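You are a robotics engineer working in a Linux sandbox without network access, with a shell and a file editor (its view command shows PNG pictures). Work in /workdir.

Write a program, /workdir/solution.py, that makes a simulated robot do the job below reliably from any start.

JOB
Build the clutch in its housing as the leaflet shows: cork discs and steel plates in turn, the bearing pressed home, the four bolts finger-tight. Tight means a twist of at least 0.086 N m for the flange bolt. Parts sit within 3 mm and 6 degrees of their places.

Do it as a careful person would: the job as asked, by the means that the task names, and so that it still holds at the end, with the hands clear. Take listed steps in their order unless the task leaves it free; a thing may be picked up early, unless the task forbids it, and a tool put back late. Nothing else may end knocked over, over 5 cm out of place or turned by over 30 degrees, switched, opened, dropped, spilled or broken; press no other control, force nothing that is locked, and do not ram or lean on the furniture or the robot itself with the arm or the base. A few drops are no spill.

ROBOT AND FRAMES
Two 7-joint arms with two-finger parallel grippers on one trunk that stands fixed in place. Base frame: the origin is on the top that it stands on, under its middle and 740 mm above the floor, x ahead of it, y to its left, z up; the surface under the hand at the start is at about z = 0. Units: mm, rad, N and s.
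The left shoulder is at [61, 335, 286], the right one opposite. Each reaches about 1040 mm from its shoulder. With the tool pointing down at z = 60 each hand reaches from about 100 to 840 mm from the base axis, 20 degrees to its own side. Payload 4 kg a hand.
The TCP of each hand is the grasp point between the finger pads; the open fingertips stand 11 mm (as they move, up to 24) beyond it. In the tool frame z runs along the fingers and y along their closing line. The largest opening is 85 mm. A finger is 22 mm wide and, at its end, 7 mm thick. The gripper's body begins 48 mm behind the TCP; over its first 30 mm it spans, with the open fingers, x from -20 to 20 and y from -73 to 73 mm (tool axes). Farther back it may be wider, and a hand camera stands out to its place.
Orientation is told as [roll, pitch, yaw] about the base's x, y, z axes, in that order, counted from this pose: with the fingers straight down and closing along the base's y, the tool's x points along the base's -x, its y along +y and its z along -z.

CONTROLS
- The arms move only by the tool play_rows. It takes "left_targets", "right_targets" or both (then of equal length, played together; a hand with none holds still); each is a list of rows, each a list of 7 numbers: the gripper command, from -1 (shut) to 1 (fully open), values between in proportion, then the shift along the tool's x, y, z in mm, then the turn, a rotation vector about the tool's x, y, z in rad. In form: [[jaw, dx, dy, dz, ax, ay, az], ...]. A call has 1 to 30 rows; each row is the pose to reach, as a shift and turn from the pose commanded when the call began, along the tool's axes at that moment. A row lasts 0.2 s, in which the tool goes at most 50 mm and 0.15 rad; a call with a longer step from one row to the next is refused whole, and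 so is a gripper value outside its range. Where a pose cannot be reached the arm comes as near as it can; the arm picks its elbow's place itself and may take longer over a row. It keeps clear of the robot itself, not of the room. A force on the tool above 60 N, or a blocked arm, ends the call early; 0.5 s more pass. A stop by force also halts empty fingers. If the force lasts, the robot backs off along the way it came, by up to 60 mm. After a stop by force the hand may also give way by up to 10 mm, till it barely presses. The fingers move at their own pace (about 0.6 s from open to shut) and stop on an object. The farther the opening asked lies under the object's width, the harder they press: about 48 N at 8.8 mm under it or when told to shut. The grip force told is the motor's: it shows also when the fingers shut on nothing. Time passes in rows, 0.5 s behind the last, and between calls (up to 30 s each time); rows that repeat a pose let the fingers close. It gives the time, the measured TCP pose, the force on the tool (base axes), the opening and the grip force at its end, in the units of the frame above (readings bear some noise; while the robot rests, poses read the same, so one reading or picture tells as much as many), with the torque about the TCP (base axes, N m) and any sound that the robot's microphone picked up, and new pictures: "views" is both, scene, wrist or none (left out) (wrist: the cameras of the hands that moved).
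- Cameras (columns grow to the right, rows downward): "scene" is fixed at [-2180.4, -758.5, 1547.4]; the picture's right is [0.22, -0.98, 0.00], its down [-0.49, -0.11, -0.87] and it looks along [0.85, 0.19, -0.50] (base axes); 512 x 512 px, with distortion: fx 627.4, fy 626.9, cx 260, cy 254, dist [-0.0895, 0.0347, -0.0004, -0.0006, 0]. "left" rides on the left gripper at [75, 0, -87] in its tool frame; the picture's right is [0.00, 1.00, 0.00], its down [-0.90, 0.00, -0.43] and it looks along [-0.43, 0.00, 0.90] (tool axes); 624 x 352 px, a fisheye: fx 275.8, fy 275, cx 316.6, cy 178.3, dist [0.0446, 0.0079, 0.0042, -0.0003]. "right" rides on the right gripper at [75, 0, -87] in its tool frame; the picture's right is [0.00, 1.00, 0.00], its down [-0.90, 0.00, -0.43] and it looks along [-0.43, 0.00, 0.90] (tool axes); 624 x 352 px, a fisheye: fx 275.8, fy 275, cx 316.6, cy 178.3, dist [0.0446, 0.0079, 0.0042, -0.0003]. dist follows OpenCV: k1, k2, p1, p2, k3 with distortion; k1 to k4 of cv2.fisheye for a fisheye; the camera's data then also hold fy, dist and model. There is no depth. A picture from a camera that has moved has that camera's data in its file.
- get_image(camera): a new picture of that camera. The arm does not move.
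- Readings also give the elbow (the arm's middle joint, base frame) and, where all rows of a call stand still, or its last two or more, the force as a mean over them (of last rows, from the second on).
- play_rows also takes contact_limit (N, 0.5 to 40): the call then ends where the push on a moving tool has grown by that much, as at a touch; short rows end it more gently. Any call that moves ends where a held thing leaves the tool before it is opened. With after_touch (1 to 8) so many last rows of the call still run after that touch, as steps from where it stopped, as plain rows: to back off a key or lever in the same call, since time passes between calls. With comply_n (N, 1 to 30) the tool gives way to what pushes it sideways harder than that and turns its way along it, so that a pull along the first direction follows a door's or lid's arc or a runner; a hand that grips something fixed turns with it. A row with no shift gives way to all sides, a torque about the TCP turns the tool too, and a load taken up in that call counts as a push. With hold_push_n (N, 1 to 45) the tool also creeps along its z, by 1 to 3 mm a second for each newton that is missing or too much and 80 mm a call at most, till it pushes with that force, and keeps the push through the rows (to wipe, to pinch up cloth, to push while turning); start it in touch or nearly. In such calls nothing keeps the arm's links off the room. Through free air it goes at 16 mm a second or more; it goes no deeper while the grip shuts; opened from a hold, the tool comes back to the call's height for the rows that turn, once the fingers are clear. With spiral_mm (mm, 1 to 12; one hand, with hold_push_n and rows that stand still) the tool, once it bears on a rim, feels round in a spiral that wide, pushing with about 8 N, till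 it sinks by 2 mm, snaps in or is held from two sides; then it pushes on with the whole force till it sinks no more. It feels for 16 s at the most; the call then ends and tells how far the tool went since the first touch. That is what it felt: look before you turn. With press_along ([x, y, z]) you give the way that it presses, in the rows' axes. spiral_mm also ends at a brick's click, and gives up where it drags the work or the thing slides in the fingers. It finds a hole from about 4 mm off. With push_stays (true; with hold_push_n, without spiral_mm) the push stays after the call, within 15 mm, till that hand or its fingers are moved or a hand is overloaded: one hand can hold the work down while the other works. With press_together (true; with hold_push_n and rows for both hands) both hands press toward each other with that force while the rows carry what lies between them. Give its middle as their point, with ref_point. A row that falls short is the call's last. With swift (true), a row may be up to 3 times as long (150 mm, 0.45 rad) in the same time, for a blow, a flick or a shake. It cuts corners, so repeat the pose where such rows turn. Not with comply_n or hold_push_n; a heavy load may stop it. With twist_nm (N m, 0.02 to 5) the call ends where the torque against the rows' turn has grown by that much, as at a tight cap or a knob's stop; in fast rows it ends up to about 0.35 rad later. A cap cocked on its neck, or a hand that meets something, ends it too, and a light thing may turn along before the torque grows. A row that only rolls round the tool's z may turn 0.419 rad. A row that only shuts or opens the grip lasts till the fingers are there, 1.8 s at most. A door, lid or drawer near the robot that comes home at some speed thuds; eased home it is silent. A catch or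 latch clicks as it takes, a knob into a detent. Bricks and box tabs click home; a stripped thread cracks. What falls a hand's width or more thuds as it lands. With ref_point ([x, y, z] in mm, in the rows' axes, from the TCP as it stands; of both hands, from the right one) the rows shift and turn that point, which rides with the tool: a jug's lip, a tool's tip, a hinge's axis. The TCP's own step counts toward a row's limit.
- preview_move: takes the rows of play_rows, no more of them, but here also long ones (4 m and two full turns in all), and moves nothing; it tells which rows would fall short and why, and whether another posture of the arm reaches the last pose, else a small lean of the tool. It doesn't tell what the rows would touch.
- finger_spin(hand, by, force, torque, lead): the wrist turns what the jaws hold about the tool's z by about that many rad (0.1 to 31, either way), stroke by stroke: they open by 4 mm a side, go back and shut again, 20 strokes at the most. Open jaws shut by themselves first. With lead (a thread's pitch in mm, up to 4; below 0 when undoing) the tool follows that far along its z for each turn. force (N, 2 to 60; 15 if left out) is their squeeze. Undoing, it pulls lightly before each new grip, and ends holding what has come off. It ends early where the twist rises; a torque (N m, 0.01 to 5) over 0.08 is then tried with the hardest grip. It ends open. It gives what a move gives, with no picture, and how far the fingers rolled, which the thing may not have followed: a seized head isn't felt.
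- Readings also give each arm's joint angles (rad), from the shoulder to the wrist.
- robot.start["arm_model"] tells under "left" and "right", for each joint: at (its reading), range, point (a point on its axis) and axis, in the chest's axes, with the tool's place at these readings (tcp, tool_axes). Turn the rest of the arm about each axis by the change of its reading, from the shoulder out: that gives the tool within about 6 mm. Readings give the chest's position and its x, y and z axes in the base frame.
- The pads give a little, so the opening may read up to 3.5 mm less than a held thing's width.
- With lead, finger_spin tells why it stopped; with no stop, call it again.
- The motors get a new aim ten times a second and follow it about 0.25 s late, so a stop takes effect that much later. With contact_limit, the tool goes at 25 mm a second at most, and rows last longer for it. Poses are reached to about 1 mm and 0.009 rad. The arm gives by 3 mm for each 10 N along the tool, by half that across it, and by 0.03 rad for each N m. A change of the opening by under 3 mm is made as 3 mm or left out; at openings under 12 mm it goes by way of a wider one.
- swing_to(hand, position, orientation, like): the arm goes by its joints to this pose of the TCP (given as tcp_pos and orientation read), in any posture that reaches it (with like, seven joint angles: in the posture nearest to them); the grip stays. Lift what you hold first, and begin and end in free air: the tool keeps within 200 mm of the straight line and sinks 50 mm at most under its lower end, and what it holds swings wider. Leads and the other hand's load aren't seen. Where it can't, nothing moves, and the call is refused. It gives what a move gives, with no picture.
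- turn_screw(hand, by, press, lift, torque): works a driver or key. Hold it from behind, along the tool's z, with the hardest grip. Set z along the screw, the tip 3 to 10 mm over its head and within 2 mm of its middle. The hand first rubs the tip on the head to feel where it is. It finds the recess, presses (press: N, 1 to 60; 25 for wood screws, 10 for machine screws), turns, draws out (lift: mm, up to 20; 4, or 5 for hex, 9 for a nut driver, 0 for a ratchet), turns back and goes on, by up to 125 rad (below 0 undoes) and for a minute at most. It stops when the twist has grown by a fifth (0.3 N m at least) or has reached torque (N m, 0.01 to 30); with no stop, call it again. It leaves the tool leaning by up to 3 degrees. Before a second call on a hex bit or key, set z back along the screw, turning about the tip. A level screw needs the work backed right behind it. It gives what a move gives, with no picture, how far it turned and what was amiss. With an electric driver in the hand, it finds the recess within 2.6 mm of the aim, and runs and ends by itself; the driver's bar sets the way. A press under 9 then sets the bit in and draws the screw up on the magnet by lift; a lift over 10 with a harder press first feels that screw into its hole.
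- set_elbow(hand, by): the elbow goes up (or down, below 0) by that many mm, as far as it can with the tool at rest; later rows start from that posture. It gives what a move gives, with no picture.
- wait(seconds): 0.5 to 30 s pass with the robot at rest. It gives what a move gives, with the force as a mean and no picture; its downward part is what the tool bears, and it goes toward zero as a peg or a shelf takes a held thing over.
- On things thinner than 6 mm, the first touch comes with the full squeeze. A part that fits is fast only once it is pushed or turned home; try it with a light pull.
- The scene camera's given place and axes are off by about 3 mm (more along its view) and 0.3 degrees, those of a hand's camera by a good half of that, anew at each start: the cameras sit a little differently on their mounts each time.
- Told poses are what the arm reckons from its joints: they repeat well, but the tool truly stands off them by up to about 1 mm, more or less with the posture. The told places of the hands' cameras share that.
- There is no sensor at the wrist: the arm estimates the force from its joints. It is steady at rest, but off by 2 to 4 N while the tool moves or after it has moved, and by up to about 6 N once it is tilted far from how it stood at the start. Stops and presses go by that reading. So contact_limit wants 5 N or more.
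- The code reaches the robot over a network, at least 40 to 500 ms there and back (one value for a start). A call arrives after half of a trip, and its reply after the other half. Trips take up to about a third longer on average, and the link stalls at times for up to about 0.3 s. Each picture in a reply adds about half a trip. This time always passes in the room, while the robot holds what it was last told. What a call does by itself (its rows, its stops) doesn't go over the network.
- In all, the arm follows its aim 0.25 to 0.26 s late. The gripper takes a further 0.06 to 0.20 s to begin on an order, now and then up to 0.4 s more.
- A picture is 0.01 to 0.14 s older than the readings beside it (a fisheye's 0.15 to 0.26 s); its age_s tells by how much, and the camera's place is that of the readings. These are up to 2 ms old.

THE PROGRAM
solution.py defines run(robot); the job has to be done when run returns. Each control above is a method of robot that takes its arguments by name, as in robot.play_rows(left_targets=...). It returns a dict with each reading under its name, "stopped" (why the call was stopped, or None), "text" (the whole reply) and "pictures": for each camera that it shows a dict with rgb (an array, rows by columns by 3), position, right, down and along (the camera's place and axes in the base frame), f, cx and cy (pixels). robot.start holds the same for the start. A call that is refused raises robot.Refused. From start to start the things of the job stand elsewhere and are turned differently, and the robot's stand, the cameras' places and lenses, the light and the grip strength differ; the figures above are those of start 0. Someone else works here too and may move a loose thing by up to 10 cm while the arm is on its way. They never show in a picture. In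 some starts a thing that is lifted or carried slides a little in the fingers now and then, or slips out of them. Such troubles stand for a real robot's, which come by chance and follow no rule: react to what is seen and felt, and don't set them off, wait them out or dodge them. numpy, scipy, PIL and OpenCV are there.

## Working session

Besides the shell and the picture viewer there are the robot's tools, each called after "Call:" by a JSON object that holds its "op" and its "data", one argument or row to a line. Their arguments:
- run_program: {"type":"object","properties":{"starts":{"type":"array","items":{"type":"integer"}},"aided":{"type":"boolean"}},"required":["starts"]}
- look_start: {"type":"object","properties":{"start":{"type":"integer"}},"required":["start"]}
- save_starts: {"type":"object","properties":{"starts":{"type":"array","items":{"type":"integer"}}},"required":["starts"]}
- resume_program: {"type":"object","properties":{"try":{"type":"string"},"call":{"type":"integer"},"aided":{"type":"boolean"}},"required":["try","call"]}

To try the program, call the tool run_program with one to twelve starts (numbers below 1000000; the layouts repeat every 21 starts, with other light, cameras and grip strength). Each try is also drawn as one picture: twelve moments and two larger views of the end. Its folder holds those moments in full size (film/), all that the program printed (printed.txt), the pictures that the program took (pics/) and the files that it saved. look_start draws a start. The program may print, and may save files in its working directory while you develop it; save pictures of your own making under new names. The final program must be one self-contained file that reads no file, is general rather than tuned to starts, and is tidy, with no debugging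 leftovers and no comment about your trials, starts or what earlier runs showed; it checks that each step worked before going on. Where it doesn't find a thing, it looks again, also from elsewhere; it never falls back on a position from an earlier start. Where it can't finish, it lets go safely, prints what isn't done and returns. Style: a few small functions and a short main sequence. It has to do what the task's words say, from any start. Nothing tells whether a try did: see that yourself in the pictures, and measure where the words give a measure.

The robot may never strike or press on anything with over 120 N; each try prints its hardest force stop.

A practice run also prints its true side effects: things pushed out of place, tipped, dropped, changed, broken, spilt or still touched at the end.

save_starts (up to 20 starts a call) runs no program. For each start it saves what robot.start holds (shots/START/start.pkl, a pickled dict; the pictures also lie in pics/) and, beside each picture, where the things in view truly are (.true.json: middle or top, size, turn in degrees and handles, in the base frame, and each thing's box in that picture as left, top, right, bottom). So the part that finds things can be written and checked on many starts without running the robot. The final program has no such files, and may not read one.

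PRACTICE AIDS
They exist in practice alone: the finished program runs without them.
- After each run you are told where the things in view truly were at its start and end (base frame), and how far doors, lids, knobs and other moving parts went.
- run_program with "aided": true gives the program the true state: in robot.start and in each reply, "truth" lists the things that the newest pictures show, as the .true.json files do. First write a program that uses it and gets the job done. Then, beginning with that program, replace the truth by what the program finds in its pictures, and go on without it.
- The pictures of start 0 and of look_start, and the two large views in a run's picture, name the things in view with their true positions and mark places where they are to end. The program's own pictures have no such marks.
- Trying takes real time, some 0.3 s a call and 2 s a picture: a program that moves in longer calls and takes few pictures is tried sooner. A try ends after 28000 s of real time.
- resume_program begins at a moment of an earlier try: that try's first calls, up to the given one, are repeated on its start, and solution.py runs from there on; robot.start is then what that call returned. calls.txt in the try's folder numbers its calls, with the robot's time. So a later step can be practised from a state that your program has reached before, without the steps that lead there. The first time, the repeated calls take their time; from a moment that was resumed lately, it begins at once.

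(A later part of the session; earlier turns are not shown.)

```bash
cd /workdir; sed -n 1180,1660p main.py
```

```text
def awkwardness(tool):
    """A cost of leaning the tool, the more with its camera underneath."""
    return 0.6 * np.arccos(np.clip(-tool[..., 2, 2], -1, 1)) + np.maximum(0, -tool[..., 2, 0])


def by_ease(bench, arm, poses, grasp, lift=0):
    """Those poses of the part at which the arm can hold it so, as (cost, pose, joint angles), the easiest first."""
    tools, hand = poses @ grasp.tool, hand_balls(round(grasp.width))
    over_bench = (tools[:, 2, :3] @ hand[:, :3].T - hand[:, 3]).min(1) + tools[:, 2, 3] + lift > -1
    postures = [(pose, arm.posture(pose @ grasp.tool)) for pose in poses[over_bench & (tools[:, 2, 2] < 0.05)]]
    return sorted(((awkwardness(pose @ grasp.tool) + bench.effort(arm, joints), pose, joints)
                   for pose, joints in postures if joints is not None), key=first)


def touching(shape, heights, slack):
    """At how many of its balls the shape seems to reach into the clutter by more than the slack."""
    undersides = shape[:, :3] - shape[:, 3:] * UP
    low = undersides[undersides[:, 2] < 26]
    return (heights(low) > low[:, 2] + slack).sum()


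def ways_to_take(bench, arm, thing, grasp, options, heights):
    """The options in which the fingers get round the thing, as (cost, pose, opening)."""
    others = [other for other in bench.things if other is not thing]
    slack = 1 if thing.kind.small else -0.3
    for (cost, pose, joints), (extra, play) in product(options, ((0, 12), (0.25, 7), (0.8, 4.5))):
        tool, opening = pose @ grasp.tool, grasp.width + play
        shape = np.vstack([arm.shape(tool, joints, opening), arm.shape(tool, None, grasp.width)])
        passed = np.vstack([moved(inv(shift(z=lift) @ tool), thing.body) for lift in (0, 4, 8, 14)])
        touches = touching(shape, heights, slack)
        if (touches <= bench.daring and bench.is_clear(shape, arm, others)
                and finger_distance(passed, opening).min() > 0.5):
            yield cost + extra + 0.1 * touches, pose, opening


def ways_to_leave(bench, arm, thing, grasp, options, lifts, heights):
    """The options, raised by the least of the lifts at which the fingers have room to open, as (cost, pose)."""
    others = [other for other in bench.things if other is not thing]
    for cost, goal, joints in options:
        def has_room(lift):
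            shapes = (arm.shape(shift(z=lift) @ goal @ grasp.tool, joints, grasp.width + more) for more in (RELEASE, 0))
            return all(bench.is_clear(shape, arm, others) and touching(shape, heights, 1) <= bench.daring
                       for shape in shapes)

        if has_room(lifts[-1]):
            lift = lifts[bisect_left(lifts, True, key=has_room)]
            yield cost + 0.03 * lift, shift(z=lift) @ goal


def alike_poses(thing):
    """The poses in which the thing lies just as it does. The washer is taken off its board only along that."""
    on_board = thing.kind is WASHER and 10 < thing.pose[2, 3] < 25
    return np.array([thing.pose @ turn(z=angle) for angle in around(2 if on_board else thing.kind.folds or 16)])


def can_take(bench, thing, heights):
    return any(any(ways_to_take(bench, arm, thing, grasp, by_ease(bench, arm, alike_poses(thing), grasp), heights))
               for grasp, arm in product(grasps(thing.kind), bench.arms))


def can_bring(bench, arm, kind, grasp, pose):
    """Whether the arm has a clear way to that pose of a part that it holds so."""
    arm.load = Thing(kind, inv(grasp.tool))
    way = bench.over(arm, shift(z=25) @ pose @ grasp.tool)
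    arm.load = None
    return way is not None


def plan_move(bench, thing, views, goals, lifts):
    """The cheapest arm and grasp that take the thing to one of the goals, or None."""
    near, far = clutter(views, thing), clutter(bench.views, thing)
    turns, pairs, plans = alike_poses(thing), [], []
    for grasp, arm in product(grasps(thing.kind), bench.arms):
        starts = by_ease(bench, arm, turns, grasp)
        ends = starts and by_ease(bench, arm, np.array(goals), grasp, lifts[-1])
        if ends:
            pairs.append((grasp.cost + starts[0][0] + ends[0][0], grasp, arm, starts, ends))
    for bound, grasp, arm, starts, ends in sorted(pairs, key=first):
        if plans and (bound > min(plan.cost for plan in plans) or len(plans) > 6):
            break
        starts = sorted(islice(ways_to_take(bench, arm, thing, grasp, starts, near), 4), key=first)
        ends = starts and sorted(islice(ways_to_leave(bench, arm, thing, grasp, ends, lifts, far), 4), key=first)
        start, end = (next((way for way in ways if ends and can_bring(bench, arm, thing.kind, grasp, way[1])), None)
                      for ways in (starts, ends))
        if start and end:
            plans.append(Plan(grasp.cost + start[0] + end[0], arm, grasp, start[2], start[1], end[1]))
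    return min(plans, key=lambda plan: plan.cost, default=None)


# ---------------------------------------------------------------- the job

@dataclass(eq=False)
class Step:
    """A step of the leaflet. Heights are those of the part's underside."""
    kind: Kind
    level: float     # where it ends
    mouth: float     # where it first meets what guides it down
    highest: float   # from where it slides home by itself
    at: tuple = (0, 0)


STEPS = [Step(WASHER, 34, 62, 42), Step(CENTRE, 38, 62, 41),
         *[Step(STEEL if k % 2 else CORK, 41.5 + 2.5 * k + 0.5 * (k % 2), 68, 77) for k in range(7)],
         Step(PLATE, 59.5, 92, 87), Step(BEARING, 71.5, 77.5, 75), Step(PIN, 72.5, 80.5, 77.5),
         *[Step(SPRING, 67.5, 92, 86, at) for at in POSTS], *[Step(BOLT, 84, 92, 87, at) for at in POSTS]]
# The openings at which the fingertips bear on a part's face, either side of what it goes over.
STRADDLE = {WASHER: 25, CORK: 84, STEEL: 84, PLATE: 64}
BOLT_TIGHT, THREAD = 78, 1.0
TRIES = 10


def seat(bench, step):
    """The pose in which the step's part ends: the cork discs follow the housing, the others the centre."""
    base = next((thing for thing in bench.built.values() if thing.kind is CENTRE), None)
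    base = base if base and step.kind is not CORK else bench.housing
    return shift(z=bench.housing.pose[2, 3] + step.level - base.pose[2, 3]) @ base.pose @ shift(*step.at)


def clutch_as_seen(bench, views, kind, held=()):
    """The motion from where the clutch is reckoned to be to where the views show it; its centre has some play."""
    clutch = [bench.housing, *bench.built.values()]
    change, _ = fit_together(clutch, views, held, (1.5, 1.5, 0.7, 0.002, 0.002, 0.01))
    housing, *built = [Thing(thing.kind, change @ thing.pose) for thing in clutch]
    inner = [thing for thing in built if thing.kind not in (WASHER, CORK, STEEL)]
    if inner and kind is not CORK:
        others = [housing, *held, *(thing for thing in built if thing not in inner)]
        change = fit_together(inner, views, others, (0.4, 0.4, 0.1, FIXED, FIXED, 0.03))[0] @ change
    return change


def pick_up(bench, thing, plan):
    arm, kind = plan.arm, thing.kind
    others = [other for other in bench.things if other is not thing]
    arm.mishaps.append(arm.posture(plan.start @ plan.grasp.tool))
    arm.grip(plan.opening)
    bench.travel(arm, shift(z=28) @ plan.start @ plan.grasp.tool)
    view = arm.look()
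    seen = fit(thing, [view], others, (1.5, 1.5, 0.2, FIXED, FIXED, 0.05), (3, 2, 1.5, 1.5))
    if seen.score < 0.3 or likeness(seen, [view], others) < 0.35:
        raise Trouble(f'the {kind.name} is no longer there')
    pose = seen.pose @ inv(thing.pose) @ plan.start
    tool = pose @ plan.grasp.tool
    flush = lowest(arm.shape(tool, None, plan.grasp.width)) < thing.body[:, 2].min() + 0.6 and not kind.small
    arm.reach(shift(z=18) @ tool, 10, within=0.4)
    arm.move(shift(z=-1.4 * flush) @ tool, 5, contact_limit=15)
    if arm.pose[2, 3] > tool[2, 3] + 1.5:
        raise Trouble(f'the fingers met something beside the {kind.name}')
    miss = inv(tool) @ arm.pose
    arm.grip(0)
    arm.span = plan.grasp.width
    if not arm.holds:
        arm.grip(plan.opening)
        raise Trouble(f'the fingers missed the {kind.name}')
    arm.load = Thing(kind, shift(-miss[0, 3], 0, -miss[2, 3]) @ inv(plan.grasp.tool))
    arm.mishaps.pop()
    bench.daring = 0
    bench.loose.pop(kind, None)
    bench.likely_places(kind).pop(0)
    arm.reach(shift(z=30) @ tool, 10)


def look_at_load(arm):
    """A view from the arm, in which a large load is measured anew."""
    if not arm.holds:
        raise Trouble(f'the {arm.load.kind.name} slipped out')
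    view = arm.look()
    if arm.load.kind.radius > 50:
        arm.load = in_fingers(arm.load, view.from_tool())
    return view


def let_go(bench, arm):
    bench.expect(arm.carried)
    arm.load = None
    arm.grip(arm.span + RELEASE)
    arm.move(shift(z=35) @ arm.pose, 12)


def put_in(bench, step, plan):
    """Lines the held part up over its seat, lowers it in and lets it go."""
    arm, end = plan.arm, plan.end
    above, near_enough = max(step.mouth - end[2, 3], 0), step.highest + 1 - end[2, 3]
    bench.travel(arm, shift(z=above + 15) @ end @ inv(arm.load.pose))
    for width in (2.5, 4, 6):
        for height in (above + 7, above + 3):
            view = look_at_load(arm)
            end = clutch_as_seen(bench, [view], step.kind, [arm.carried]) @ plan.end
            arm.reach(shift(z=height) @ end @ inv(arm.load.pose), 6, within=0.25)
        arm.move(end @ inv(arm.load.pose), 4, contact_limit=18)
        if arm.holds and arm.carried.pose[2, 3] > end[2, 3] + near_enough:
            if step.kind is BOLT and has_slid(arm.load, view.from_tool()):
                break
            arm.play([np.eye(4)] * 3, hold_push_n=10, spiral_mm=width, press_along=arm.downward)
        if arm.carried.pose[2, 3] <= end[2, 3] + near_enough:
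            return let_go(bench, arm)
        arm.move(shift(z=10) @ arm.pose, 6)
    raise Trouble(f'the {step.kind.name} does not go in')


def put_down(bench, plan, pose):
    """Stands the held part on the bench."""
    arm = plan.arm
    bench.travel(arm, shift(z=20) @ pose @ inv(arm.load.pose))
    if arm.load.kind.radius > 50:
        look_at_load(arm)
    arm.reach(shift(z=10) @ pose @ inv(arm.load.pose), 8, within=0.5)
    arm.move(pose @ inv(arm.load.pose), 3, contact_limit=10)
    thing = Thing(arm.load.kind, pose)
    let_go(bench, arm)
    bench.put_aside.append((thing.middle, thing.kind.radius))
    if thing.kind in (CENTRE, PLATE):
        bench.loose[thing.kind] = thing


def plan_step(bench, step, thing, views):
    """The plan that takes the thing straight to the step's seat, or None."""
    goals = [seat(bench, step) @ turn(z=angle) for angle in around(step.kind.folds if step.kind.radius > 50 else 16)]
    return plan_move(bench, thing, views, goals, np.arange(1.5, step.highest - step.level, 1.0))


def plans_aside(bench, thing, views):
    """Plans that take the thing to a bare place: upright if the grasp allows that, else lying."""
    kind = thing.kind
    for rest, spot in product([rest for rest in kind.rests if lean(rest) < 3], bench.free_spots(kind.radius)):
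        turns = [turn(z=toward) @ rest @ turn(z=angle) for toward in around(12)
                 for angle in (around(kind.folds or 8) if lean(rest) else [0])]
        lifts = (-0.5,) if kind.sides and not lean(rest) else (-0.5, 1, 3, 6, 9, 12)
        plan = plan_move(bench, thing, views, [kind.resting(axes, spot) for axes in turns], lifts)
        if plan:
            yield plan, Thing(kind, kind.resting(shift(*-plan.end[:3, 3]) @ plan.end, spot))


def set_aside(bench, step, thing, views):
    """Moves the thing to a bare place, if possible one from which it can go to its seat; tells whether it could."""
    best = None
    for plan, landed in plans_aside(bench, thing, views) if can_take(bench, thing, clutter(views, thing)) else ():
        onward = plan_step(bench, step, landed, bench.views)
        best = plan if onward or not best else best
        if onward:
            break
    if best:
        pick_up(bench, thing, best)
        put_down(bench, best, best.end)
    return best is not None


def ways_to_drag(bench, thing, heights):
    """Level shifts of the thing to where a hand gets round it, those with the least in their way first."""
    body, ways = balls(thing.body + 2 * UP, 0), []
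    for distance, angle in product((14, 25, 40), around(12)):
        way = distance * np.array([cos(angle), sin(angle), 0, 0])
        path = np.vstack([body + share * way for share in np.linspace(0.1, 1, 10)])
        depth = -min(0, *(other.distance(path[:, :3]).min() for other in bench.things))
        if not touching(body + way, heights, 0) and not any(other.meets(body + way) for other in bench.things):
            ways.append((depth + distance / 12 + bench.chance.random(), shift(*way[:3])))
    for _, way in sorted(ways, key=first):
        if can_take(bench, Thing(thing.kind, way @ thing.pose), heights):
            yield way


def drag_clear(bench, thing, views):
    """Drags a light thing with the shut fingertips to where a hand gets round it; tells whether it could."""
    top = thing.body[thing.body[:, 2] > thing.body[:, 2].max() - 0.4].mean(0)
    arm, tool = over_top(bench, top - 2.5 * UP, 0, around(16), (0, -0.35, 0.35, -0.7, 0.7))
    for way in ways_to_drag(bench, thing, clutter(views, thing)) if arm and thing.kind.radius < 50 else ():
        if bench.can_be(arm, way @ tool, None, 0):
            arm.grip(0)
            bench.travel(arm, shift(z=12) @ tool)
            arm.move(shift(z=-0.5) @ tool, 3, contact_limit=6)
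            arm.move(way @ arm.pose, 3, hold_push_n=6, press_along=arm.downward)
            arm.move(shift(z=40) @ arm.pose, 12)
            return True
    return False


def make_way(bench, step, thing, views):
    """Moves a thing that cannot go to its seat from where it lies, or a small one that lies in the fingers' way."""
    if set_aside(bench, step, thing, views):
        return
    for kind, other in {other.kind: other for other in STEPS if other.kind.small and other not in bench.built}.items():
        near = kind is not thing.kind and bench.recognise(kind, thing.middle, views, thing.kind.radius + 30)
        if near:
            bench.expect(near)
            if set_aside(bench, other, near, views) or drag_clear(bench, near, views):
                return
    if not drag_clear(bench, thing, views):
        leads = bench.likely_places(thing.kind)
        leads.append(leads.pop(0))
        bench.daring = 2 * bench.daring + 3
        raise Trouble(f'no grasp was found for the {thing.kind.name}')


def rub_in(bench, hanging, home):
    """Presses on the high side of a part that hangs above its seat, and rubs it round so that it drops."""
    kind = hanging.kind
    start = hanging.pose[2, 3] + kind.face[2] + kind.radius * sin(lean(hanging.pose)) + 2
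    depth = min(start - home.pose[2, 3] - kind.face[2], 12)
    toward = np.arctan2(hanging.pose[1, 2], hanging.pose[0, 2])
    yaws = [toward + side + aside for side in (pi / 2, -pi / 2) for aside in (0, 0.3, -0.3)]
    arm = come_down_on(bench, home, start - home.pose[2, 3], STRADDLE[kind], yaws)
    arm.play([shift(sin(1.25 * k), sin(1.25 * k + 1.6), depth * k / 28) @ turn(z=0.17 * sin(0.8 * k))
              for k in range(28)])
    arm.move(shift(z=40) @ arm.pose, 12)


def is_home(bench, step):
    """Whether the step's part lies at its seat, if need be after it has been rubbed in."""
    home = Thing(step.kind, seat(bench, step))
    for _ in range(4):
        views = bench.look_at(moved(home.pose, (0, 0, step.kind.height)), (60, 60))
        there = Thing(step.kind, clutch_as_seen(bench, views, step.kind, [home]) @ home.pose)
        seen = over_seat(there, step.mouth - step.level, views, bench.things)
        if seen and abs(seen.pose[2, 3] - there.pose[2, 3]) < 2:
            if step.kind is CENTRE:
                home.pose = home.pose @ turn(z=rotvec(inv(there.pose) @ seen.pose)[2])
            bench.built[step] = home
            bench.leads[step.kind] = [point for point in bench.likely_places(step.kind) if not bench.on_clutch(point)]
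            return True
        if not seen or seen.pose[2, 3] < there.pose[2, 3] or step.kind not in STRADDLE:
            break
        rub_in(bench, seen, home)
    return False


def thrown_out(bench):
    """The steps whose parts lay loose on the clutch and are no longer at their seats, the latest first."""
    bolted = [step.at for step in bench.built if step.kind is BOLT]
    missing = [step for step in bench.built if step.kind in (PIN, SPRING) and step.at not in bolted]
    for _ in range(3):
        if missing:
            views = bench.look_at(moved(bench.housing.pose, (0, 0, 90)), (60, 60))
            change = clutch_as_seen(bench, views, PIN)
            missing = [step for step in missing if not over_seat(
                Thing(step.kind, change @ bench.built[step].pose), 0, views, set(bench.things) - {bench.built[step]})]
    for step in missing:
        bench.expect(bench.built.pop(step))
    return missing[::-1]


def build_in(bench, step):
    """Finds the step's part and puts it in; tells whether it then lies at its seat."""
    if any(bench.on_clutch(point) for point in bench.likely_places(step.kind)) and is_home(bench, step):
        return True
    thing, views = bench.find(step.kind)
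    plan = plan_step(bench, step, thing, views)
    if not plan:
        make_way(bench, step, thing, views)
        return False
    pick_up(bench, thing, plan)
    try:
        put_in(bench, step, plan)
    except Trouble:
        if plan.arm.load and plan.arm.holds:
            plan.arm.mishaps.append(plan.arm.posture(plan.end @ plan.grasp.tool))
            put_down(bench, plan, plan.start)
        raise
    return is_home(bench, step)


def over_top(bench, point, opening, yaws, pitches=(0,)):
    """An arm and the pose in which its fingertips, or their lower edge if it has to lean, bear down on the point."""
    for pitch in pitches:
        options = []
        for arm, yaw in product(bench.arms, yaws):
            tool = shift(*point) @ tool_axes(yaw, pitch) @ shift(-9 * np.sign(pitch), 0, -tip(opening))
            if bench.can_be(arm, tool, None, opening) and bench.over(arm, tool):
                options.append((bench.effort(arm, arm.posture(tool)) + abs(arm.posture(tool)[6]), arm, tool))
        if options:
            return min(options, key=first)[1:]
    return None, None


def come_down_on(bench, thing, height, opening, yaws=around(16)):
    """Brings the fingertips down to that height over the thing's underside, lined up on it."""
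    arm, tool = over_top(bench, moved(thing.pose, (0, 0, height)), opening, yaws)
    if not arm:
        raise Trouble(f'no hand gets over the {thing.kind.name}')
    arm.grip(opening)
    bench.travel(arm, shift(z=20) @ tool)
    tool = clutch_as_seen(bench, [arm.look()], thing.kind) @ tool
    arm.reach(shift(z=10) @ tool, 8, within=0.3)
    arm.move(tool, 4, contact_limit=15)
    return arm


def press_home(bench, bearing):
    """Pushes the bearing with the shut fingertips until it snaps in."""
    arm = come_down_on(bench, bearing, BEARING.height + 2, 0)
    still, deeper = [np.eye(4)] * 15, [shift(z=depth) for depth in (1, 2, 3, 3, 3)]
    rubbing = [shift(*2 * sin(k * pi / 28) * np.array([cos(k), sin(k)])) for k in range(29)]
    for poses, options in ((still, {'hold_push_n': 30}), (still, {'hold_push_n': 45}), (rubbing, {'hold_push_n': 20}),
                           (still, {'hold_push_n': 45}), (deeper, {})):
        if not bench.heard('snap'):
            arm.play(poses, **options)
    arm.move(shift(z=45) @ arm.pose, 12)
    return bench.heard('snap')


def tighten(bench, bolt):
    """Spins the bolt down until well over the twist that is asked stops its flats twice at the same angle."""
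    arm = come_down_on(bench, bolt, 17.8, 21)
    on_head, stops, stalled = inv(bolt.pose) @ arm.pose, [], False
    for _ in range(8):
        arm.call(arm.robot.finger_spin, hand=arm.side, by=12, lead=THREAD, torque=0.17)
        if 'hold nothing' in arm.reply['text']:
            break
        rolled = abs(arm.reply['fingers rolled'])
        bolt.pose[2, 3] = max(BOLT_TIGHT, bolt.pose[2, 3] - THREAD * rolled / (2 * pi))
        stops = stops + [arm.reading('orientation')[2]] if 'torque asked' in arm.reply['text'] else []
        stalled = len(stops) > 1 and rolled < 1.3 and abs(wrapped(BOLT.folds * (stops[-1] - stops[-2]))) < 0.5
        if stalled:
            break
        arm.reach(bolt.pose @ on_head, 4, within=0.6)
    arm.move(shift(z=35) @ arm.pose, 12)
    return stalled and bolt.pose[2, 3] < BOLT_TIGHT + 2


def lies_free(bench, step):
    """Lifts the step's part off whatever other part it lies on; tells whether there was no need or no way to."""
    thing, views = bench.find(step.kind)
    on_bench = thing.body[:, 2].min() < 3 and (step.kind.small or lean(thing.pose) < 0.05)
    return on_bench or not set_aside(bench, step, thing, views)


def free_hands(bench):
    """Sets down what a hand still holds, or notes where it lost it, and lifts the hands off the work."""
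    for arm in bench.arms:
        if arm.load and arm.holds:
            with suppress(Trouble):
                arm.move(shift(z=-lowest(arm.shape(arm.pose))) @ arm.pose, 5, contact_limit=10)
        if arm.load:
            let_go(bench, arm)
        arm.move(arm.raised(arm.pose, 130), 15)


def persist(tries, action, bench, *arguments):
    """Tries an action until it has worked; tells whether it has."""
    for _ in range(tries):
        try:
            if action(bench, *arguments):
                return True
        except (Trouble, bench.arms[0].robot.Refused) as trouble:
            print(f'Trying again: {trouble}')
            free_hands(bench)
    return False


def carry_out(bench, step):
    """Does one step of the leaflet; tells whether it is done."""
    if step.kind is BEARING:
        bench.survey(SWEEPS[0])
    finish = {BEARING: press_home, BOLT: tighten}.get(step.kind)
    return persist(TRIES, build_in, bench, step) and (not finish or persist(TRIES, finish, bench, bench.built[step]))


def run(robot):
    bench, todo = Bench(robot), list(STEPS)
    try:
        bench.survey(SWEEPS[0])
        bench.housing = bench.locate_housing()
        for step in STEPS:
            if step.kind in (CENTRE, PLATE, PIN):
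                persist(TRIES, lies_free, bench, step)
        while todo and carry_out(bench, todo[0]):
            todo[:1] = thrown_out(bench)
    except (Trouble, robot.Refused) as trouble:
        print(f'Stopped: {trouble}')
    free_hands(bench)
    print(f"Not done: {', '.join(step.kind.name for step in todo)}." if todo else 'The clutch is built.')
```

```bash
cd /workdir; ./lg '036_start379' 2950 4800 '' 60; ls runs/036_start379; tail -c 2500 runs/036_start379/*.txt | tail -30 | cut -c1-400
```

```text
[2955] ! left the twist at the wrist rose to the torque asked for [] p [291.5 -15.2 119. ] F [-0.1 0.6 -1.3] w 20.8
[2956] tighten done
[2964] clutch v 258 [0.7 -0.4 -0.7] [-0. -0. 1.4]
[2964] seat v 258 pin [276.1 1.2 79.3] lean 0.2 yaw 92.0 s0.50 TRUE [276.0, 1.0, 80.0] yaw 57.0 tilt 0 0.2s
[2964] seat v 258 spring [259.8 -16.5 79. ] lean 0.0 yaw 92.0 s0.00 TRUE [260.0, -18.0, 80.0] yaw 40.0 tilt 0 0.1s
[2964] seat v 258 spring [292.6 18.6 79. ] lean 0.0 yaw 92.0 s0.00 TRUE [292.0, 18.0, 80.0] yaw -111.0 tilt 0 0.0s
[2964] === build bolt 84 built 10 cpu 545
[2978] recognise bolt [262. -92. 19.] [259, 260, 261] None 7.3s
[3002] recognise bolt [422. 438. 19.] [262, 263, 264] None 9.9s
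[3025] recognise bolt [410. 412. 19.] [265, 266, 267] None 17.5s
[3025] survey 268
[3098] recognise bolt [78. 276. 19.] [] None 0.0s
[3118] recognise bolt [262. -92. 19.] [280, 281, 282] None 3.7s
[3150] recognise bolt [416. 438. 19.] [283, 284, 285] None 8.8s
[3172] recognise bolt [422. 410. 19.] [286, 287, 288] None 9.6s
[3172] survey 289
[3298] recognise bolt [266. -92. 19.] [311, 312, 313] None 7.8s
[3298] recognise bolt [78. 276. 19.] [] None 0.0s
[3321] recognise bolt [206. 32. 19.] [314, 315, 316] None 0.4s
[3350] recognise bolt [422. 438. 19.] [317, 318, 319] None 15.4s
[3378] recognise bolt [422. 412. 19.] [320, 321, 322] None 16.5s
[3408] recognise bolt [228. 188. 19.] [323, 324, 325] None 0.4s
[3408] TROUBLE in find the bolt was not found
[3408] PRINT Trying again: the bolt was not found
[3411] === build bolt 84 built 10 cpu 663
[3411] survey 326
[3466] recognise bolt [78. 276. 19.] [] None 0.0s
[3484] recognise bolt [262. -92. 19.] [338, 339, 340] None 8.8s
[3519] recognise bolt [412. 438. 19.] [341, 342, 343] None 10.0s
[3541] recognise bolt [420. 410. 19.] [344, 345, 346] None 16.2s
[3541] survey 347
[3653] recognise bolt [82. 276. 19.] [] None 0.0s
[3676] recognise bolt [266. -92. 19.] [369, 370, 371] None 4.9s
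[3695] recognise bolt [206. 32. 19.] [372, 373, 374] None 4.9s
[3728] recognise bolt [424. 436. 19.] [375, 376, 377] None 15.1s
[3756] recognise bolt [418. 408. 19.] [378, 379, 380] None 18.4s
[3788] recognise bolt [228. 188. 19.] [381, 382, 383] None 0.3s
[3788] TROUBLE in find the bolt was not found
[3788] PRINT Trying again: the bolt was not found
[3790] === build bolt 84 built 10 cpu 760
[3790] survey 384
[3843] recognise bolt [78. 276. 19.] [] None 0.0s
[3863] recognise bolt [262. -92. 19.] [396, 397, 398] None 5.0s
[3884] recognise bolt [426. 412. 19.] [399, 400, 401] None 10.7s
[3920] recognise bolt [416. 440. 19.] [402, 403, 404] None 21.1s
[3953] recognise bolt [410. 412. 19.] [405, 406, 407] None 20.1s
[3953] survey 408
[4092] recognise bolt [266. -90. 19.] [430, 431, 432] None 11.0s
[4092] recognise bolt [82. 278. 19.] [] None 0.0s
[4114] recognise bolt [212. 30. 27.] [433, 434, 435] None 4.0s
[4131] recognise bolt [204. 44. 19.] [436, 437, 438] None 4.0s
[4163] recognise bolt [422. 432. 27.] [439, 440, 441] None 11.5s
[4186] recognise bolt [422. 412. 19.] [442, 443, 444] None 10.7s
[4186] TROUBLE in find the bolt was not found
[4186] PRINT Trying again: the bolt was not found
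[4199] === build bolt 84 built 10 cpu 879
[4199] survey 445
[4251] recognise bolt [78. 276. 19.] [] None 0.0s
[4269] recognise bolt [262. -92. 19.] [457, 458, 459] None 5.4s
[4299] recognise bolt [418. 438. 19.] [460, 461, 462] None 9.8s
...
calls.txt
film
film.png
log.txt
pics
printed.txt
solution.py
v001.pkl
v002.pkl
v003.pkl
v004.pkl
v005.pkl
v006.pkl
v007.pkl
v008.pkl
v009.pkl
v010.pkl
v011.pkl
v012.pkl
v013.pkl
v014.pkl
v015.pkl
v016.pkl
v017.pkl
v018.pkl
v019.pkl
v020.pkl
v021.pkl
v022.pkl
v023.pkl
v024.pkl
v025.pkl
v026.pkl
v027.pkl
v028.pkl
v029.pkl
v030.pkl
v031.pkl
v032.pkl
v033.pkl
v034.pkl
v035.pkl
v036.pkl
v037.pkl
v038.pkl
v039.pkl
v040.pkl
v041.pkl
v042.pkl
v043.pkl
v044.pkl
v045.pkl
v046.pkl
v047.pkl
v048.pkl
v049.pkl
v050.pkl
v051.pkl
v052.pkl
v053.pkl
v054.pkl
v055.pkl
v056.pkl
v057.pkl
v058.pkl
v059.pkl
v060.pkl
v061.pkl
v062.pkl
v063.pkl
v064.pkl
v065.pkl
v066.pkl
v067.pkl
v068.pkl
v069.pkl
v070.pkl
v071.pkl
v072.pkl
v073.pkl
v074.pkl
v075.pkl
v076.pkl
v077.pkl
v078.pkl
v079.pkl
v080.pkl
v081.pkl
v082.pkl
v083.pkl
v084.pkl
v085.pkl
v086.pkl
v087.pkl
v088.pkl
v089.pkl
v090.pkl
v091.pkl
v092.pkl
v093.pkl
v094.pkl
v095.pkl
v096.pkl
v097.pkl
v098.pkl
v099.pkl
v100.pkl
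v101.pkl
v102.pkl
v103.pkl
v104.pkl
v105.pkl
v106.pkl
v107.pkl
v108.pkl
v109.pkl
v110.pkl
v111.pkl
v112.pkl
v113.pkl
v114.pkl
v115.pkl
v116.pkl
v117.pkl
v118.pkl
v119.pkl
v120.pkl
v121.pkl
v122.pkl
v123.pkl
v124.pkl
v125.pkl
v126.pkl
v127.pkl
v128.pkl
v129.pkl
v130.pkl
v131.pkl
v132.pkl
v133.pkl
v134.pkl
v135.pkl
v136.pkl
v137.pkl
v138.pkl
v139.pkl
v140.pkl
v141.pkl
v142.pkl
v143.pkl
v144.pkl
v145.pkl
v146.pkl
v147.pkl
v148.pkl
v149.pkl
v150.pkl
v151.pkl
v152.pkl
v153.pkl
v154.pkl
v155.pkl
v156.pkl
v157.pkl
v158.pkl
v159.pkl
v160.pkl
v161.pkl
v162.pkl
v163.pkl
v164.pkl
v165.pkl
v166.pkl
v167.pkl
v168.pkl
v169.pkl
v170.pkl
v171.pkl
v172.pkl
v173.pkl
v174.pkl
v175.pkl
v176.pkl
v177.pkl
v178.pkl
v179.pkl
v180.pkl
v181.pkl
v182.pkl
v183.pkl
v184.pkl
v185.pkl
v186.pkl
v187.pkl
v188.pkl
v189.pkl
v190.pkl
v191.pkl
v192.pkl
v193.pkl
v194.pkl
v195.pkl
v196.pkl
v197.pkl
v198.pkl
v199.pkl
v200.pkl
v201.pkl
v202.pkl
v203.pkl
v204.pkl
v205.pkl
v206.pkl
v207.pkl
v208.pkl
v209.pkl
v210.pkl
v211.pkl
v212.pkl
v213.pkl
v214.pkl
v215.pkl
v216.pkl
v217.pkl
v218.pkl
v219.pkl
v220.pkl
v221.pkl
v222.pkl
v223.pkl
v224.pkl
v225.pkl
v226.pkl
v227.pkl
v228.pkl
v229.pkl
v230.pkl
v231.pkl
v232.pkl
v233.pkl
v234.pkl
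v235.pkl
v236.pkl
v237.pkl
v238.pkl
v239.pkl
v240.pkl
v241.pkl
v242.pkl
v243.pkl
v244.pkl
v245.pkl
v246.pkl
v247.pkl
v248.pkl
v249.pkl
v250.pkl
v251.pkl
v252.pkl
v253.pkl
v254.pkl
v255.pkl
v256.pkl
v257.pkl
v258.pkl
v259.pkl
v260.pkl
v261.pkl
v262.pkl
v263.pkl
v264.pkl
v265.pkl
v266.pkl
v267.pkl
v268.pkl
v269.pkl
v270.pkl
v271.pkl
v272.pkl
v273.pkl
v274.pkl
v275.pkl
v276.pkl
v277.pkl
v278.pkl
v279.pkl
v280.pkl
v281.pkl
v282.pkl
v283.pkl
v284.pkl
v285.pkl
v286.pkl
v287.pkl
v288.pkl
v289.pkl
v290.pkl
v291.pkl
v292.pkl
v293.pkl
v294.pkl
v295.pkl
v296.pkl
v297.pkl
v298.pkl
v299.pkl
v300.pkl
v301.pkl
v302.pkl
v303.pkl
v304.pkl
v305.pkl
v306.pkl
v307.pkl
v308.pkl
v309.pkl
v310.pkl
v311.pkl
v312.pkl
v313.pkl
v314.pkl
v315.pkl
v316.pkl
v317.pkl
v318.pkl
v319.pkl
v320.pkl
v321.pkl
v322.pkl
v323.pkl
v324.pkl
v325.pkl
v326.pkl
v327.pkl
v328.pkl
v329.pkl
v330.pkl
v331.pkl
v332.pkl
v333.pkl
v334.pkl
v335.pkl
v336.pkl
v337.pkl
v338.pkl
v339.pkl
v340.pkl
v341.pkl
v342.pkl
v343.pkl
v344.pkl
v345.pkl
v346.pkl
v347.pkl
v348.pkl
v349.pkl
v350.pkl
v351.pkl
v352.pkl
v353.pkl
v354.pkl
v355.pkl
v356.pkl
v357.pkl
v358.pkl
v359.pkl
v360.pkl
v361.pkl
v362.pkl
v363.pkl
v364.pkl
v365.pkl
v366.pkl
v367.pkl
v368.pkl
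v369.pkl
v370.pkl
v371.pkl
v372.pkl
v373.pkl
v374.pkl
v375.pkl
v376.pkl
v377.pkl
v378.pkl
v379.pkl
v380.pkl
v381.pkl
v382.pkl
v383.pkl
v384.pkl
v385.pkl
v386.pkl
v387.pkl
v388.pkl
v389.pkl
v390.pkl
v391.pkl
v392.pkl
v393.pkl
v394.pkl
v395.pkl
v396.pkl
v397.pkl
v398.pkl
v399.pkl
v400.pkl
v401.pkl
v402.pkl
v403.pkl
v404.pkl
v405.pkl
v406.pkl
v407.pkl
v408.pkl
v409.pkl
v410.pkl
v411.pkl
v412.pkl
v413.pkl
v414.pkl
v415.pkl
v416.pkl
v417.pkl
v418.pkl
v419.pkl
v420.pkl
v421.pkl
v422.pkl
v423.pkl
v424.pkl
v425.pkl
v426.pkl
v427.pkl
v428.pkl
v429.pkl
v430.pkl
v431.pkl
v432.pkl
v433.pkl
v434.pkl
v435.pkl
v436.pkl
v437.pkl
v438.pkl
v439.pkl
v440.pkl
v441.pkl
v442.pkl
v443.pkl
v444.pkl
v445.pkl
v446.pkl
v447.pkl
v448.pkl
v449.pkl
v450.pkl
v451.pkl
v452.pkl
v453.pkl
v454.pkl
v455.pkl
v456.pkl
v457.pkl
v458.pkl
v459.pkl
v460.pkl
v461.pkl
v462.pkl
v463.pkl
v464.pkl
v465.pkl
v466.pkl
v467.pkl
v468.pkl
v469.pkl
v470.pkl
v471.pkl
v472.pkl
v473.pkl
v474.pkl
v475.pkl
v476.pkl
v477.pkl
v478.pkl
v479.pkl
v480.pkl
v481.pkl
v482.pkl
v483.pkl
v484.pkl
v485.pkl
v486.pkl
v487.pkl
v488.pkl
v489.pkl
v490.pkl
v491.pkl
v492.pkl
v493.pkl
v494.pkl
v495.pkl
v496.pkl
v497.pkl
v498.pkl
v499.pkl
v500.pkl
v501.pkl
v502.pkl
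v503.pkl
v504.pkl
v505.pkl
v506.pkl
v507.pkl
v508.pkl
v509.pkl
v510.pkl
v511.pkl
v512.pkl
v513.pkl
v514.pkl
v515.pkl
v516.pkl
v517.pkl
v518.pkl
v519.pkl
v520.pkl
v521.pkl
v522.pkl
v523.pkl
v524.pkl
v525.pkl
v526.pkl
v527.pkl
v528.pkl
v529.pkl
v530.pkl
v531.pkl
v532.pkl
v533.pkl
v534.pkl
v535.pkl
v536.pkl
v537.pkl
v538.pkl
v539.pkl
v540.pkl
v541.pkl
v542.pkl
[4114]  recognise flange bolt [212.  30.  27.] [433, 434, 435] None  4.0s
[4131]  recognise flange bolt [204.  44.  19.] [436, 437, 438] None  4.0s
[4163]  recognise flange bolt [422. 432.  27.] [439, 440, 441] None  11.5s
[4186]  recognise flange bolt [422. 412.  19.] [442, 443, 444] None  10.7s
[4186] TROUBLE in find the flange bolt was not found 
[4186] PRINT Trying again: the flange bolt was not found
[4199] === build flange bolt 84 built 10 cpu 879
[4199] survey 445
[4251]  recognise flange bolt [ 78. 276.  19.] [] None  0.0s
[4269]  recognise flange bolt [262. -92.  19.] [457, 458, 459] None  5.4s
[4299]  recognise flange bolt [418. 438.  19.] [460, 461, 462] None  9.8s
[4321]  recognise flange bolt [424. 412.  19.] [463, 464, 465] None  15.7s
[4321] survey 466
[4458]  recognise flange bolt [266. -92.  19.] [488, 489, 490] None  9.6s
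[4458]  recognise flange bolt [ 78. 276.  19.] [] None  0.0s
[4482]  recognise flange bolt [206.  32.  19.] [491, 492, 493] None  0.4s
[4512]  recognise flange bolt [414. 438.  19.] [494, 495, 496] None  10.3s
[4535]  recognise flange bolt [422. 410.  19.] [497, 498, 499] None  10.5s
[4535] TROUBLE in find the flange bolt was not found 
[4535] PRINT Trying again: the flange bolt was not found
[4548] === build flange bolt 84 built 10 cpu 960
[4548] survey 500
[4600]  recognise flange bolt [ 78. 276.  19.] [] None  0.0s
[4620]  recognise flange bolt [262. -92.  19.] [512, 513, 514] None  5.2s
[4654]  recognise flange bolt [408. 436.  19.] [515, 516, 517] None  10.6s
[4678]  recognise flange bolt [424. 412.  19.] [518, 519, 520] None  11.0s
[4678] survey 521
[4800] CLOCK CAP

==> runs/036_start379/printed.txt <==
```

```bash
cd /workdir; ./lg '036_start378' 2750 3800 '' 60; cat harness.py | sed -n 1,200p
```

```text
[2752] picked v 255 w 18.4
[2752] RECOVERED after 3
[2768] load v 256 w 18.4 [0. 0. 0.] [0. -0. 0.] bolt [210. -231.8 118. ] lean 0.1 yaw 66.5 s0.00 TRUE [-119.0, -211.0, 8.0] yaw 84.0 tilt 63
[2768] clutch v 256 [-0.7 0.7 -0. ] [-0.1 0.1 -0.2]
[2774] load v 257 w 18.4 [0. 0. 0.] [0. -0. 0.] bolt [209.7 -232.4 110.7] lean 0.3 yaw 66.2 s0.00 TRUE [-119.0, -211.0, 8.0] yaw 84.0 tilt 63
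[2774] clutch v 257 [-0.6 0.4 -0.2] [-0.1 0.1 -0.4]
[2789] ! left stopped in row 3 (left hand): it sank and bears again, or is held from two sides ['the left tool went since the first touch: [1.4, 4.7, -7.9]'] p [217.7 -213.3 109.7] F [-1.8 1
[2789] let go at bolt [211. -228.3 97.3] lean 0.2 yaw 65.8 s0.00 F [-1.8 1.6 2.4]
[2806] clutch v 259 [-0.6 -0.5 -0.8] [-0. 0.1 0. ]
[2806] seat v 259 bolt [210.1 -232.2 94.7] lean 0.2 yaw 89.2 s0.86 0.2s
[2806] HOME
[2806] === tighten
[2813] clutch v 260 [-0.8 -0.3 -0.1] [-0. -0.1 -0.5]
[3013] ! left the twist at the wrist rose to the torque asked for [] p [210.2 -230.8 120.3] F [1.3 -0.4 -0.1] w 18.8
[3031] ! left the twist at the wrist rose to the torque asked for [] p [209.1 -233.4 121. ] F [0.4 0.5 1.3] w 20.8
[3032] tighten done
[3041] clutch v 262 [-0.7 0. -1. ] [-0. 0. 1.3]
[3041] seat v 262 pin [226.7 -249.8 79.7] lean 0.4 yaw 90.4 s0.58 TRUE [226.0, -250.0, 80.0] yaw -101.0 tilt 0 0.1s
[3041] seat v 262 spring [243.9 -266.7 78.6] lean 0.1 yaw 90.4 s0.00 TRUE [243.0, -267.0, 80.0] yaw -75.0 tilt 0 0.0s
[3041] seat v 262 spring [210. -266.9 78.6] lean 0.1 yaw 90.4 s0.00 TRUE [209.0, -267.0, 80.0] yaw 26.0 tilt 0 0.0s
[3041] seat v 262 spring [243.7 -232.8 78.6] lean 0.1 yaw 90.4 s0.00 TRUE [244.0, -232.0, 80.0] yaw 96.0 tilt 0 0.0s
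[3041] === build bolt 84 built 9 cpu 550
[3058] recognise bolt [360. 186. 19.] [263, 264, 265] None 9.7s
[3083] recognise bolt [372. 160. 19.] [266, 267, 268] None 18.1s
[3083] survey 269
[3195] recognise bolt [-94. -202. 27.] [281, 282, 283] None 0.3s
[3220] recognise bolt [256. -714. 19.] [284, 285, 286] None 5.1s
[3246] recognise bolt [374. 188. 19.] [287, 288, 289] None 12.1s
[3273] recognise bolt [376. 162. 19.] [290, 291, 292] None 14.4s
[3273] survey 293
[3440] recognise bolt [-104. -204. 19.] [315, 316, 317] None 0.3s
[3465] recognise bolt [254. -714. 19.] [318, 319, 320] None 4.3s
[3497] recognise bolt [148. -244. 27.] [321, 322, 323] None 0.2s
[3512] recognise bolt [370. 188. 19.] [324, 325, 326] None 9.5s
[3534] recognise bolt [150. -200. 27.] [327, 328, 329] None 0.3s
[3551] recognise bolt [128. -246. 19.] [330, 331, 332] None 0.3s
[3551] TROUBLE in find the bolt was not found
[3551] PRINT Trying again: the bolt was not found
[3554] === build bolt 84 built 9 cpu 644
[3554] survey 333
[3647] recognise bolt [-104. -204. 19.] [345, 346, 347] None 0.3s
[3678] recognise bolt [254. -712. 19.] [348, 349, 350] bolt [250.2 -711.3 11.9] lean 180.0 yaw 177.3 s0.48 4.8s
[3678] plan None 0.2s
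[3678] set aside bolt [250.2 -711.3 11.9] lean 180.0 yaw 177.3 s0.48
[3704] DRAG True bolt [250.2 -711.3 11.9] lean 180.0 yaw 177.3 s0.48
[3704] === build bolt 84 built 9 cpu 658
[3720] recognise bolt [250. -711. 12.] [351, 352, 353] bolt [235.9 -725.2 7.5] lean 62.5 yaw 19.5 s0.66 5.3s
[3720] plan None 1.4s
[3720] set aside bolt [235.9 -725.2 7.5] lean 62.5 yaw 19.5 s0.66
[3741] ! right stopped in row 6 (right hand): TOUCH [] p [243.5 -723.1 43.5] F [0. 2.1 1.7] w 0.0
[3745] DRAG True bolt [235.9 -725.2 7.5] lean 62.5 yaw 19.5 s0.66
[3745] === build bolt 84 built 9 cpu 666
[3761] recognise bolt [236. -725. 7.] [354, 355, 356] bolt [228.5 -735.4 7.5] lean 62.5 yaw -22.0 s0.57 3.6s
[3761] plan right w19 o26 tip4.4 tilt2>tilt60 end[243.6 -266.5 86.6] c2.7 1.6s
[3785] picked v 357 w 18.8
[3785] RECOVERED after 4
"""Development harness: logs what main.py does (not part of the final program)."""
import sys,pickle,time,traceback
sys.path.insert(0,'/workdir')
import numpy as np
np.set_printoptions(precision=2,suppress=True,linewidth=200)
import main as M
LOG=open('log.txt','a',buffering=1)
S={'n':0,'robot':None,'clock':0,'truth':None}
def log(*a): print(f"[{S['clock']:.0f}]",*a,file=LOG)
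def desc(t):
    if t is None: return 'None'
    T=t.pose;return f'{t.kind.name} {t.middle.round(1)} lean {np.degrees(M.lean(T)):.1f} yaw {np.degrees(np.arctan2(T[1,0],T[0,0])):.1f} s{t.score:.2f}'
def install(robot):
    S['robot']=robot
    call=M.Arm.call
    def call2(self,control,**a):
        r=call(self,control,**a);S['clock']=self.reply['clock']
        odd=[l[:200] for l in self.reply['text'].split('\n') if 'heard' in l or 'out of reach' in l or 'short' in l or 'spiral' in l or 'first touch' in l]
        if S['clock']>S.get('cap',3500): raise SystemError('clock cap')
        if self.reply['stopped'] or odd: log('   !',self.side,self.reply['stopped'],odd,'p',self.reading('tcp_pos'),'F',self.reading('force'),'w',self.opening)
        return r
    M.Arm.call=call2
    def picture(self):
        r=self.robot.get_image(camera=self.side);p=r['pictures'][self.side];S['n']+=1;p['n']=S['n'];S['truth']=r.get('truth')
        q={k:v for k,v in p.items() if k!='rgb'}
        import cv2
        q['png']=cv2.imencode('.png',np.asarray(p['rgb']))[1]
        pickle.dump(dict(pic=q,tool=self.pose,opening=self.opening,optics=self.optics,side=self.side,truth=r.get('truth'),joints=self.joints),open(f"v{S['n']:03d}.pkl",'wb'))
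        remember();return p
    M.Arm.picture=picture
def true_near(t):
    best=None
    for x in S['truth'] or []:
        if t.kind.name.split()[-1] in x['name'] and (t.kind.name!='spring' or 'plate' not in x['name']) and (t.kind.name[:5]!='steel' or 'steel' in x['name']) and (t.kind.name!='spring plate' or 'spring' in x['name']):
            d=np.linalg.norm(np.array(x['centre'])-t.middle)
            if best is None or d<best[0]: best=d,x
    return f"TRUE {best[1]['centre']} yaw {best[1].get('yaw')} tilt {best[1].get('tilt')}" if best else ''
def guarded(f):
    def g(robot):
        install(robot)
        try: f(robot)
        except SystemError: log('CLOCK CAP')
        except Exception: log(traceback.format_exc());print('CRASH',traceback.format_exc()[-300:])
    return g
ALL={}
def remember():
    for x in S['truth'] or []:
        for k in [k for k in ALL if k[0]==x['name'] and np.linalg.norm(np.array(k[1])-x['centre'])<6]: del ALL[k]
        ALL[(x['name'],tuple(x['centre']))]=x
def tdesc(T): return f"tilt{np.degrees(np.arccos(np.clip(-T[2,2],-1,1))):.0f}{'u' if T[2,0]<-.1 else ''}"
def wrap(owner,name,before=None,after=None):
    f=getattr(owner,name)
    def g(*a,**k):
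        if before: before(*a,**k)
        t0=time.process_time()
        try: r=f(*a,**k)
        except M.Trouble as e:
            if not getattr(e,'told',0): e.told=1;log('TROUBLE in',name,e,S.get('shut') if 'missed' in str(e) else '')
            raise
        S['dt']=time.process_time()-t0
        if after: after(r,*a,**k)
        return r
    setattr(owner,name,g)
def st(T): s=M.step_between(np.eye(4),T);return f'{s[:3].round(1)} {np.degrees(s[3:]).round(1)}'
def chatty():
    wrap(M,'build_in',lambda b,s:log('=== build',s.kind.name,s.level,'built',len(b.built),f'cpu {time.process_time():.0f}'))
    wrap(M,'lies_free',lambda b,k:log('=== lies free',k.kind.name));M.print=lambda *a:(log('PRINT',*a),'again' in a[0] or print(*a))
    wrap(M,'set_aside',lambda b,s,t,v:log('set aside',desc(t)))
    wrap(M.Bench,'survey',lambda b,s:log('survey',S['n']+1))
    wrap(M.Bench,'locate_housing',None,lambda r,b:log('housing',desc(r)))
    wrap(M.Bench,'recognise',None,lambda r,b,k,p,v,*a,**kk:log(' recognise',k.name,np.round(p),[x.picture['n'] for x in v],desc(r),true_near(r) if r else '',f"{S['dt']:.1f}s") if r or len(a)==0 else 0)
    wrap(M,'plan_move',None,lambda p,b,t,*a:log(' plan',f"{p.arm.side} w{p.grasp.width} o{p.opening} tip{M.lowest(p.arm.shape(p.start@p.grasp.tool,None,p.grasp.width)):.1f} {tdesc(p.start@p.grasp.tool)}>{tdesc(p.end@p.grasp.tool)} end{p.end[:3,3].round(1)} c{p.cost:.1f}" if p else None,f"{S['dt']:.1f}s"))
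    wrap(M,'pick_up',None,lambda r,b,t,p:log(' picked v',S['n'],'w',p.arm.opening))
    def b4(arm): S['load']=arm.load.pose
    def aft(r,arm):
        t=M.Thing(arm.load.kind,arm.pose@arm.load.pose,arm.load.score)
        log('  load v',S['n'],'w',arm.opening,st(np.linalg.inv(S['load'])@arm.load.pose),desc(t),true_near(t))
    wrap(M,'look_at_load',b4,aft)
    wrap(M,'clutch_as_seen',None,lambda r,b,*a,**k:log('  clutch v',S['n'],st(np.linalg.inv(b.housing.pose)@r@b.housing.pose)))
    wrap(M,'let_go',lambda b,arm:log('  let go at',desc(M.Thing(arm.load.kind,arm.pose@arm.load.pose)),'F',arm.reading('force')))
    wrap(M,'over_seat',None,lambda r,h,*a:log('  seat v',S['n'],desc(r),true_near(r or h),f"{S['dt']:.1f}s"))
    wrap(M,'drag_clear',None,lambda r,b,t,v:log(' DRAG',r,desc(t)));wrap(M,'thrown_out',None,lambda r,b:r and log('THROWN',[(s.kind.name,s.at) for s in r]))
    wrap(M,'rub_in',lambda b,h,o:log('  RUB'))
    wrap(M,'is_home',None,lambda r,b,s:log(' HOME' if r else ' NOT HOME'))
    wrap(M,'put_down',None,lambda r,b,p,T:log(' put down',T[:3,3].round()))
    for n in('press_home','tighten'): wrap(M,n,lambda b,t,n=n:log('=== ',n),lambda r,b,t,n=n:log(n,'done'))
    wrap(M,'persist',None,lambda r,*a:r or log('GAVE UP',a[1].__name__));wrap(M,'free_hands',lambda b:[log('  FREE',a.side,a.holds,desc(a.carried)) for a in b.arms if a.load]);wrap(M.Bench,'find');wrap(M,'put_in')
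TRUEZ={'thrust washer':36,'clutch centre':65,'spring plate':69.5,'bearing':76,'lifter pin':80.5,'spring':80,'flange bolt':96}
def truth_home():
    """is_home is told right by the truth, and the log says so"""
    f=M.is_home
    def g(b,s):
        r=f(b,s);home=M.Thing(s.kind,M.seat(b,s));want=home.middle+[0,0,.5]
        key=s.kind.name.split()[-1] if s.kind is not M.STEEL else 'steel'
        c=[x for x in S['truth'] or [] if key in x['name'] and (s.kind is not M.SPRING or 'plate' not in x['name']) and (s.kind is not M.PLATE or 'spring' in x['name'])]
        d=min([np.linalg.norm(np.array(x['centre'])-want) for x in c],default=99)
        if d<2.5 and not r:
            log('FALSE NOT HOME',round(d,1));b.built[s]=home;b.leads[s.kind]=[p for p in b.likely_places(s.kind) if not b.on_clutch(p)];return True
        if d>3 and r: log('FALSE HOME?',round(d,1))
        return r
    M.is_home=g
def bench_first(kinds):
    f=M.build_in;done=set()
    def g(b,s):
        if s.kind in kinds and id(s) not in done:
            t,v=b.find(s.kind);M.set_aside(b,s,t,v);done.add(id(s))
        return f(b,s)
    M.build_in=g
def drops(seed,where,chance=1.0):
    """lets each part fall once: 'lift' over its place, 'clutch' near the housing"""
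    rng=np.random.default_rng(seed);f=M.put_in;done=set()
    def g(b,s,plan):
        if id(s) not in done and rng.random()<chance:
            done.add(id(s));a=plan.arm
            if where=='lift': a.reach(M.shift(z=rng.uniform(30,60))@a.pose)
            else:
                o=rng.normal(0,18,2);b.travel(a,M.shift(*o,max(s.mouth,92 if len(b.built)>1 else 68)-plan.end[2,3]+15)@plan.end@np.linalg.inv(a.load.pose))
            log('DROP',desc(a.carried));a.grip(a.span+12);raise M.Trouble('dropped on purpose')
        done.add(id(s));return f(b,s,plan)
    M.put_in=g
_grip=M.Arm.grip
def grip(self,o):
    _grip(self,o);S['shut']=self.opening if o<5 else S.get('shut')
M.Arm.grip=grip
def bolt_drops(seed,plan_counts):
    """drops bolts over the springs again and again; plan_counts = drops for each bolt step"""
    rng=np.random.default_rng(seed);f=M.put_in;bi=M.build_in;rec=M.Bench.recognise;left=dict(zip([s for s in M.STEPS if s.kind is M.BOLT],plan_counts));stuck=[];S['idle']=0
    def g(b,s,plan):
        if s.kind is M.BOLT: log('RECOVERED after',S['idle']);S['idle']=0
        if left.get(s,0)>0:
            left[s]-=1;a=plan.arm;r,w=30*np.sqrt(rng.random()),rng.uniform(0,7)
            o=b.housing.middle[:2]+r*np.array([np.cos(w),np.sin(w)])-plan.end[:2,3]
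            for z in (96+rng.uniform(0,6),104,112,125):
                T=M.shift(*o,z-plan.end[2,3])@plan.end@np.linalg.inv(a.load.pose)
                if b.can_be(a,T,None,a.span+12) and not any(t.meets(M.balls(M.moved(T@a.load.pose,M.BOLT.body),2)) for t in b.things): break
            b.travel(a,T);log('DROP',desc(a.carried));a.grip(a.span+12);raise M.Trouble('dropped on purpose')
        return f(b,s,plan)
    def h(b,s):
        if s.kind is M.BOLT:
            S['idle']+=1
            if S['idle']>6: log('STUCK',S['last']);stuck.append(S['last']);S['idle']=1
            if len(stuck)>1: raise SystemError
        return bi(b,s)
    def r(b,k,*a,**kk):
        t=rec(b,k,*a,**kk)
        if t and k is M.BOLT:
            if any(np.linalg.norm(t.middle-p)<8 for p in stuck): return None
            S['last']=t.middle
        return t
    M.put_in,M.build_in,M.Bench.recognise=g,h,r
```

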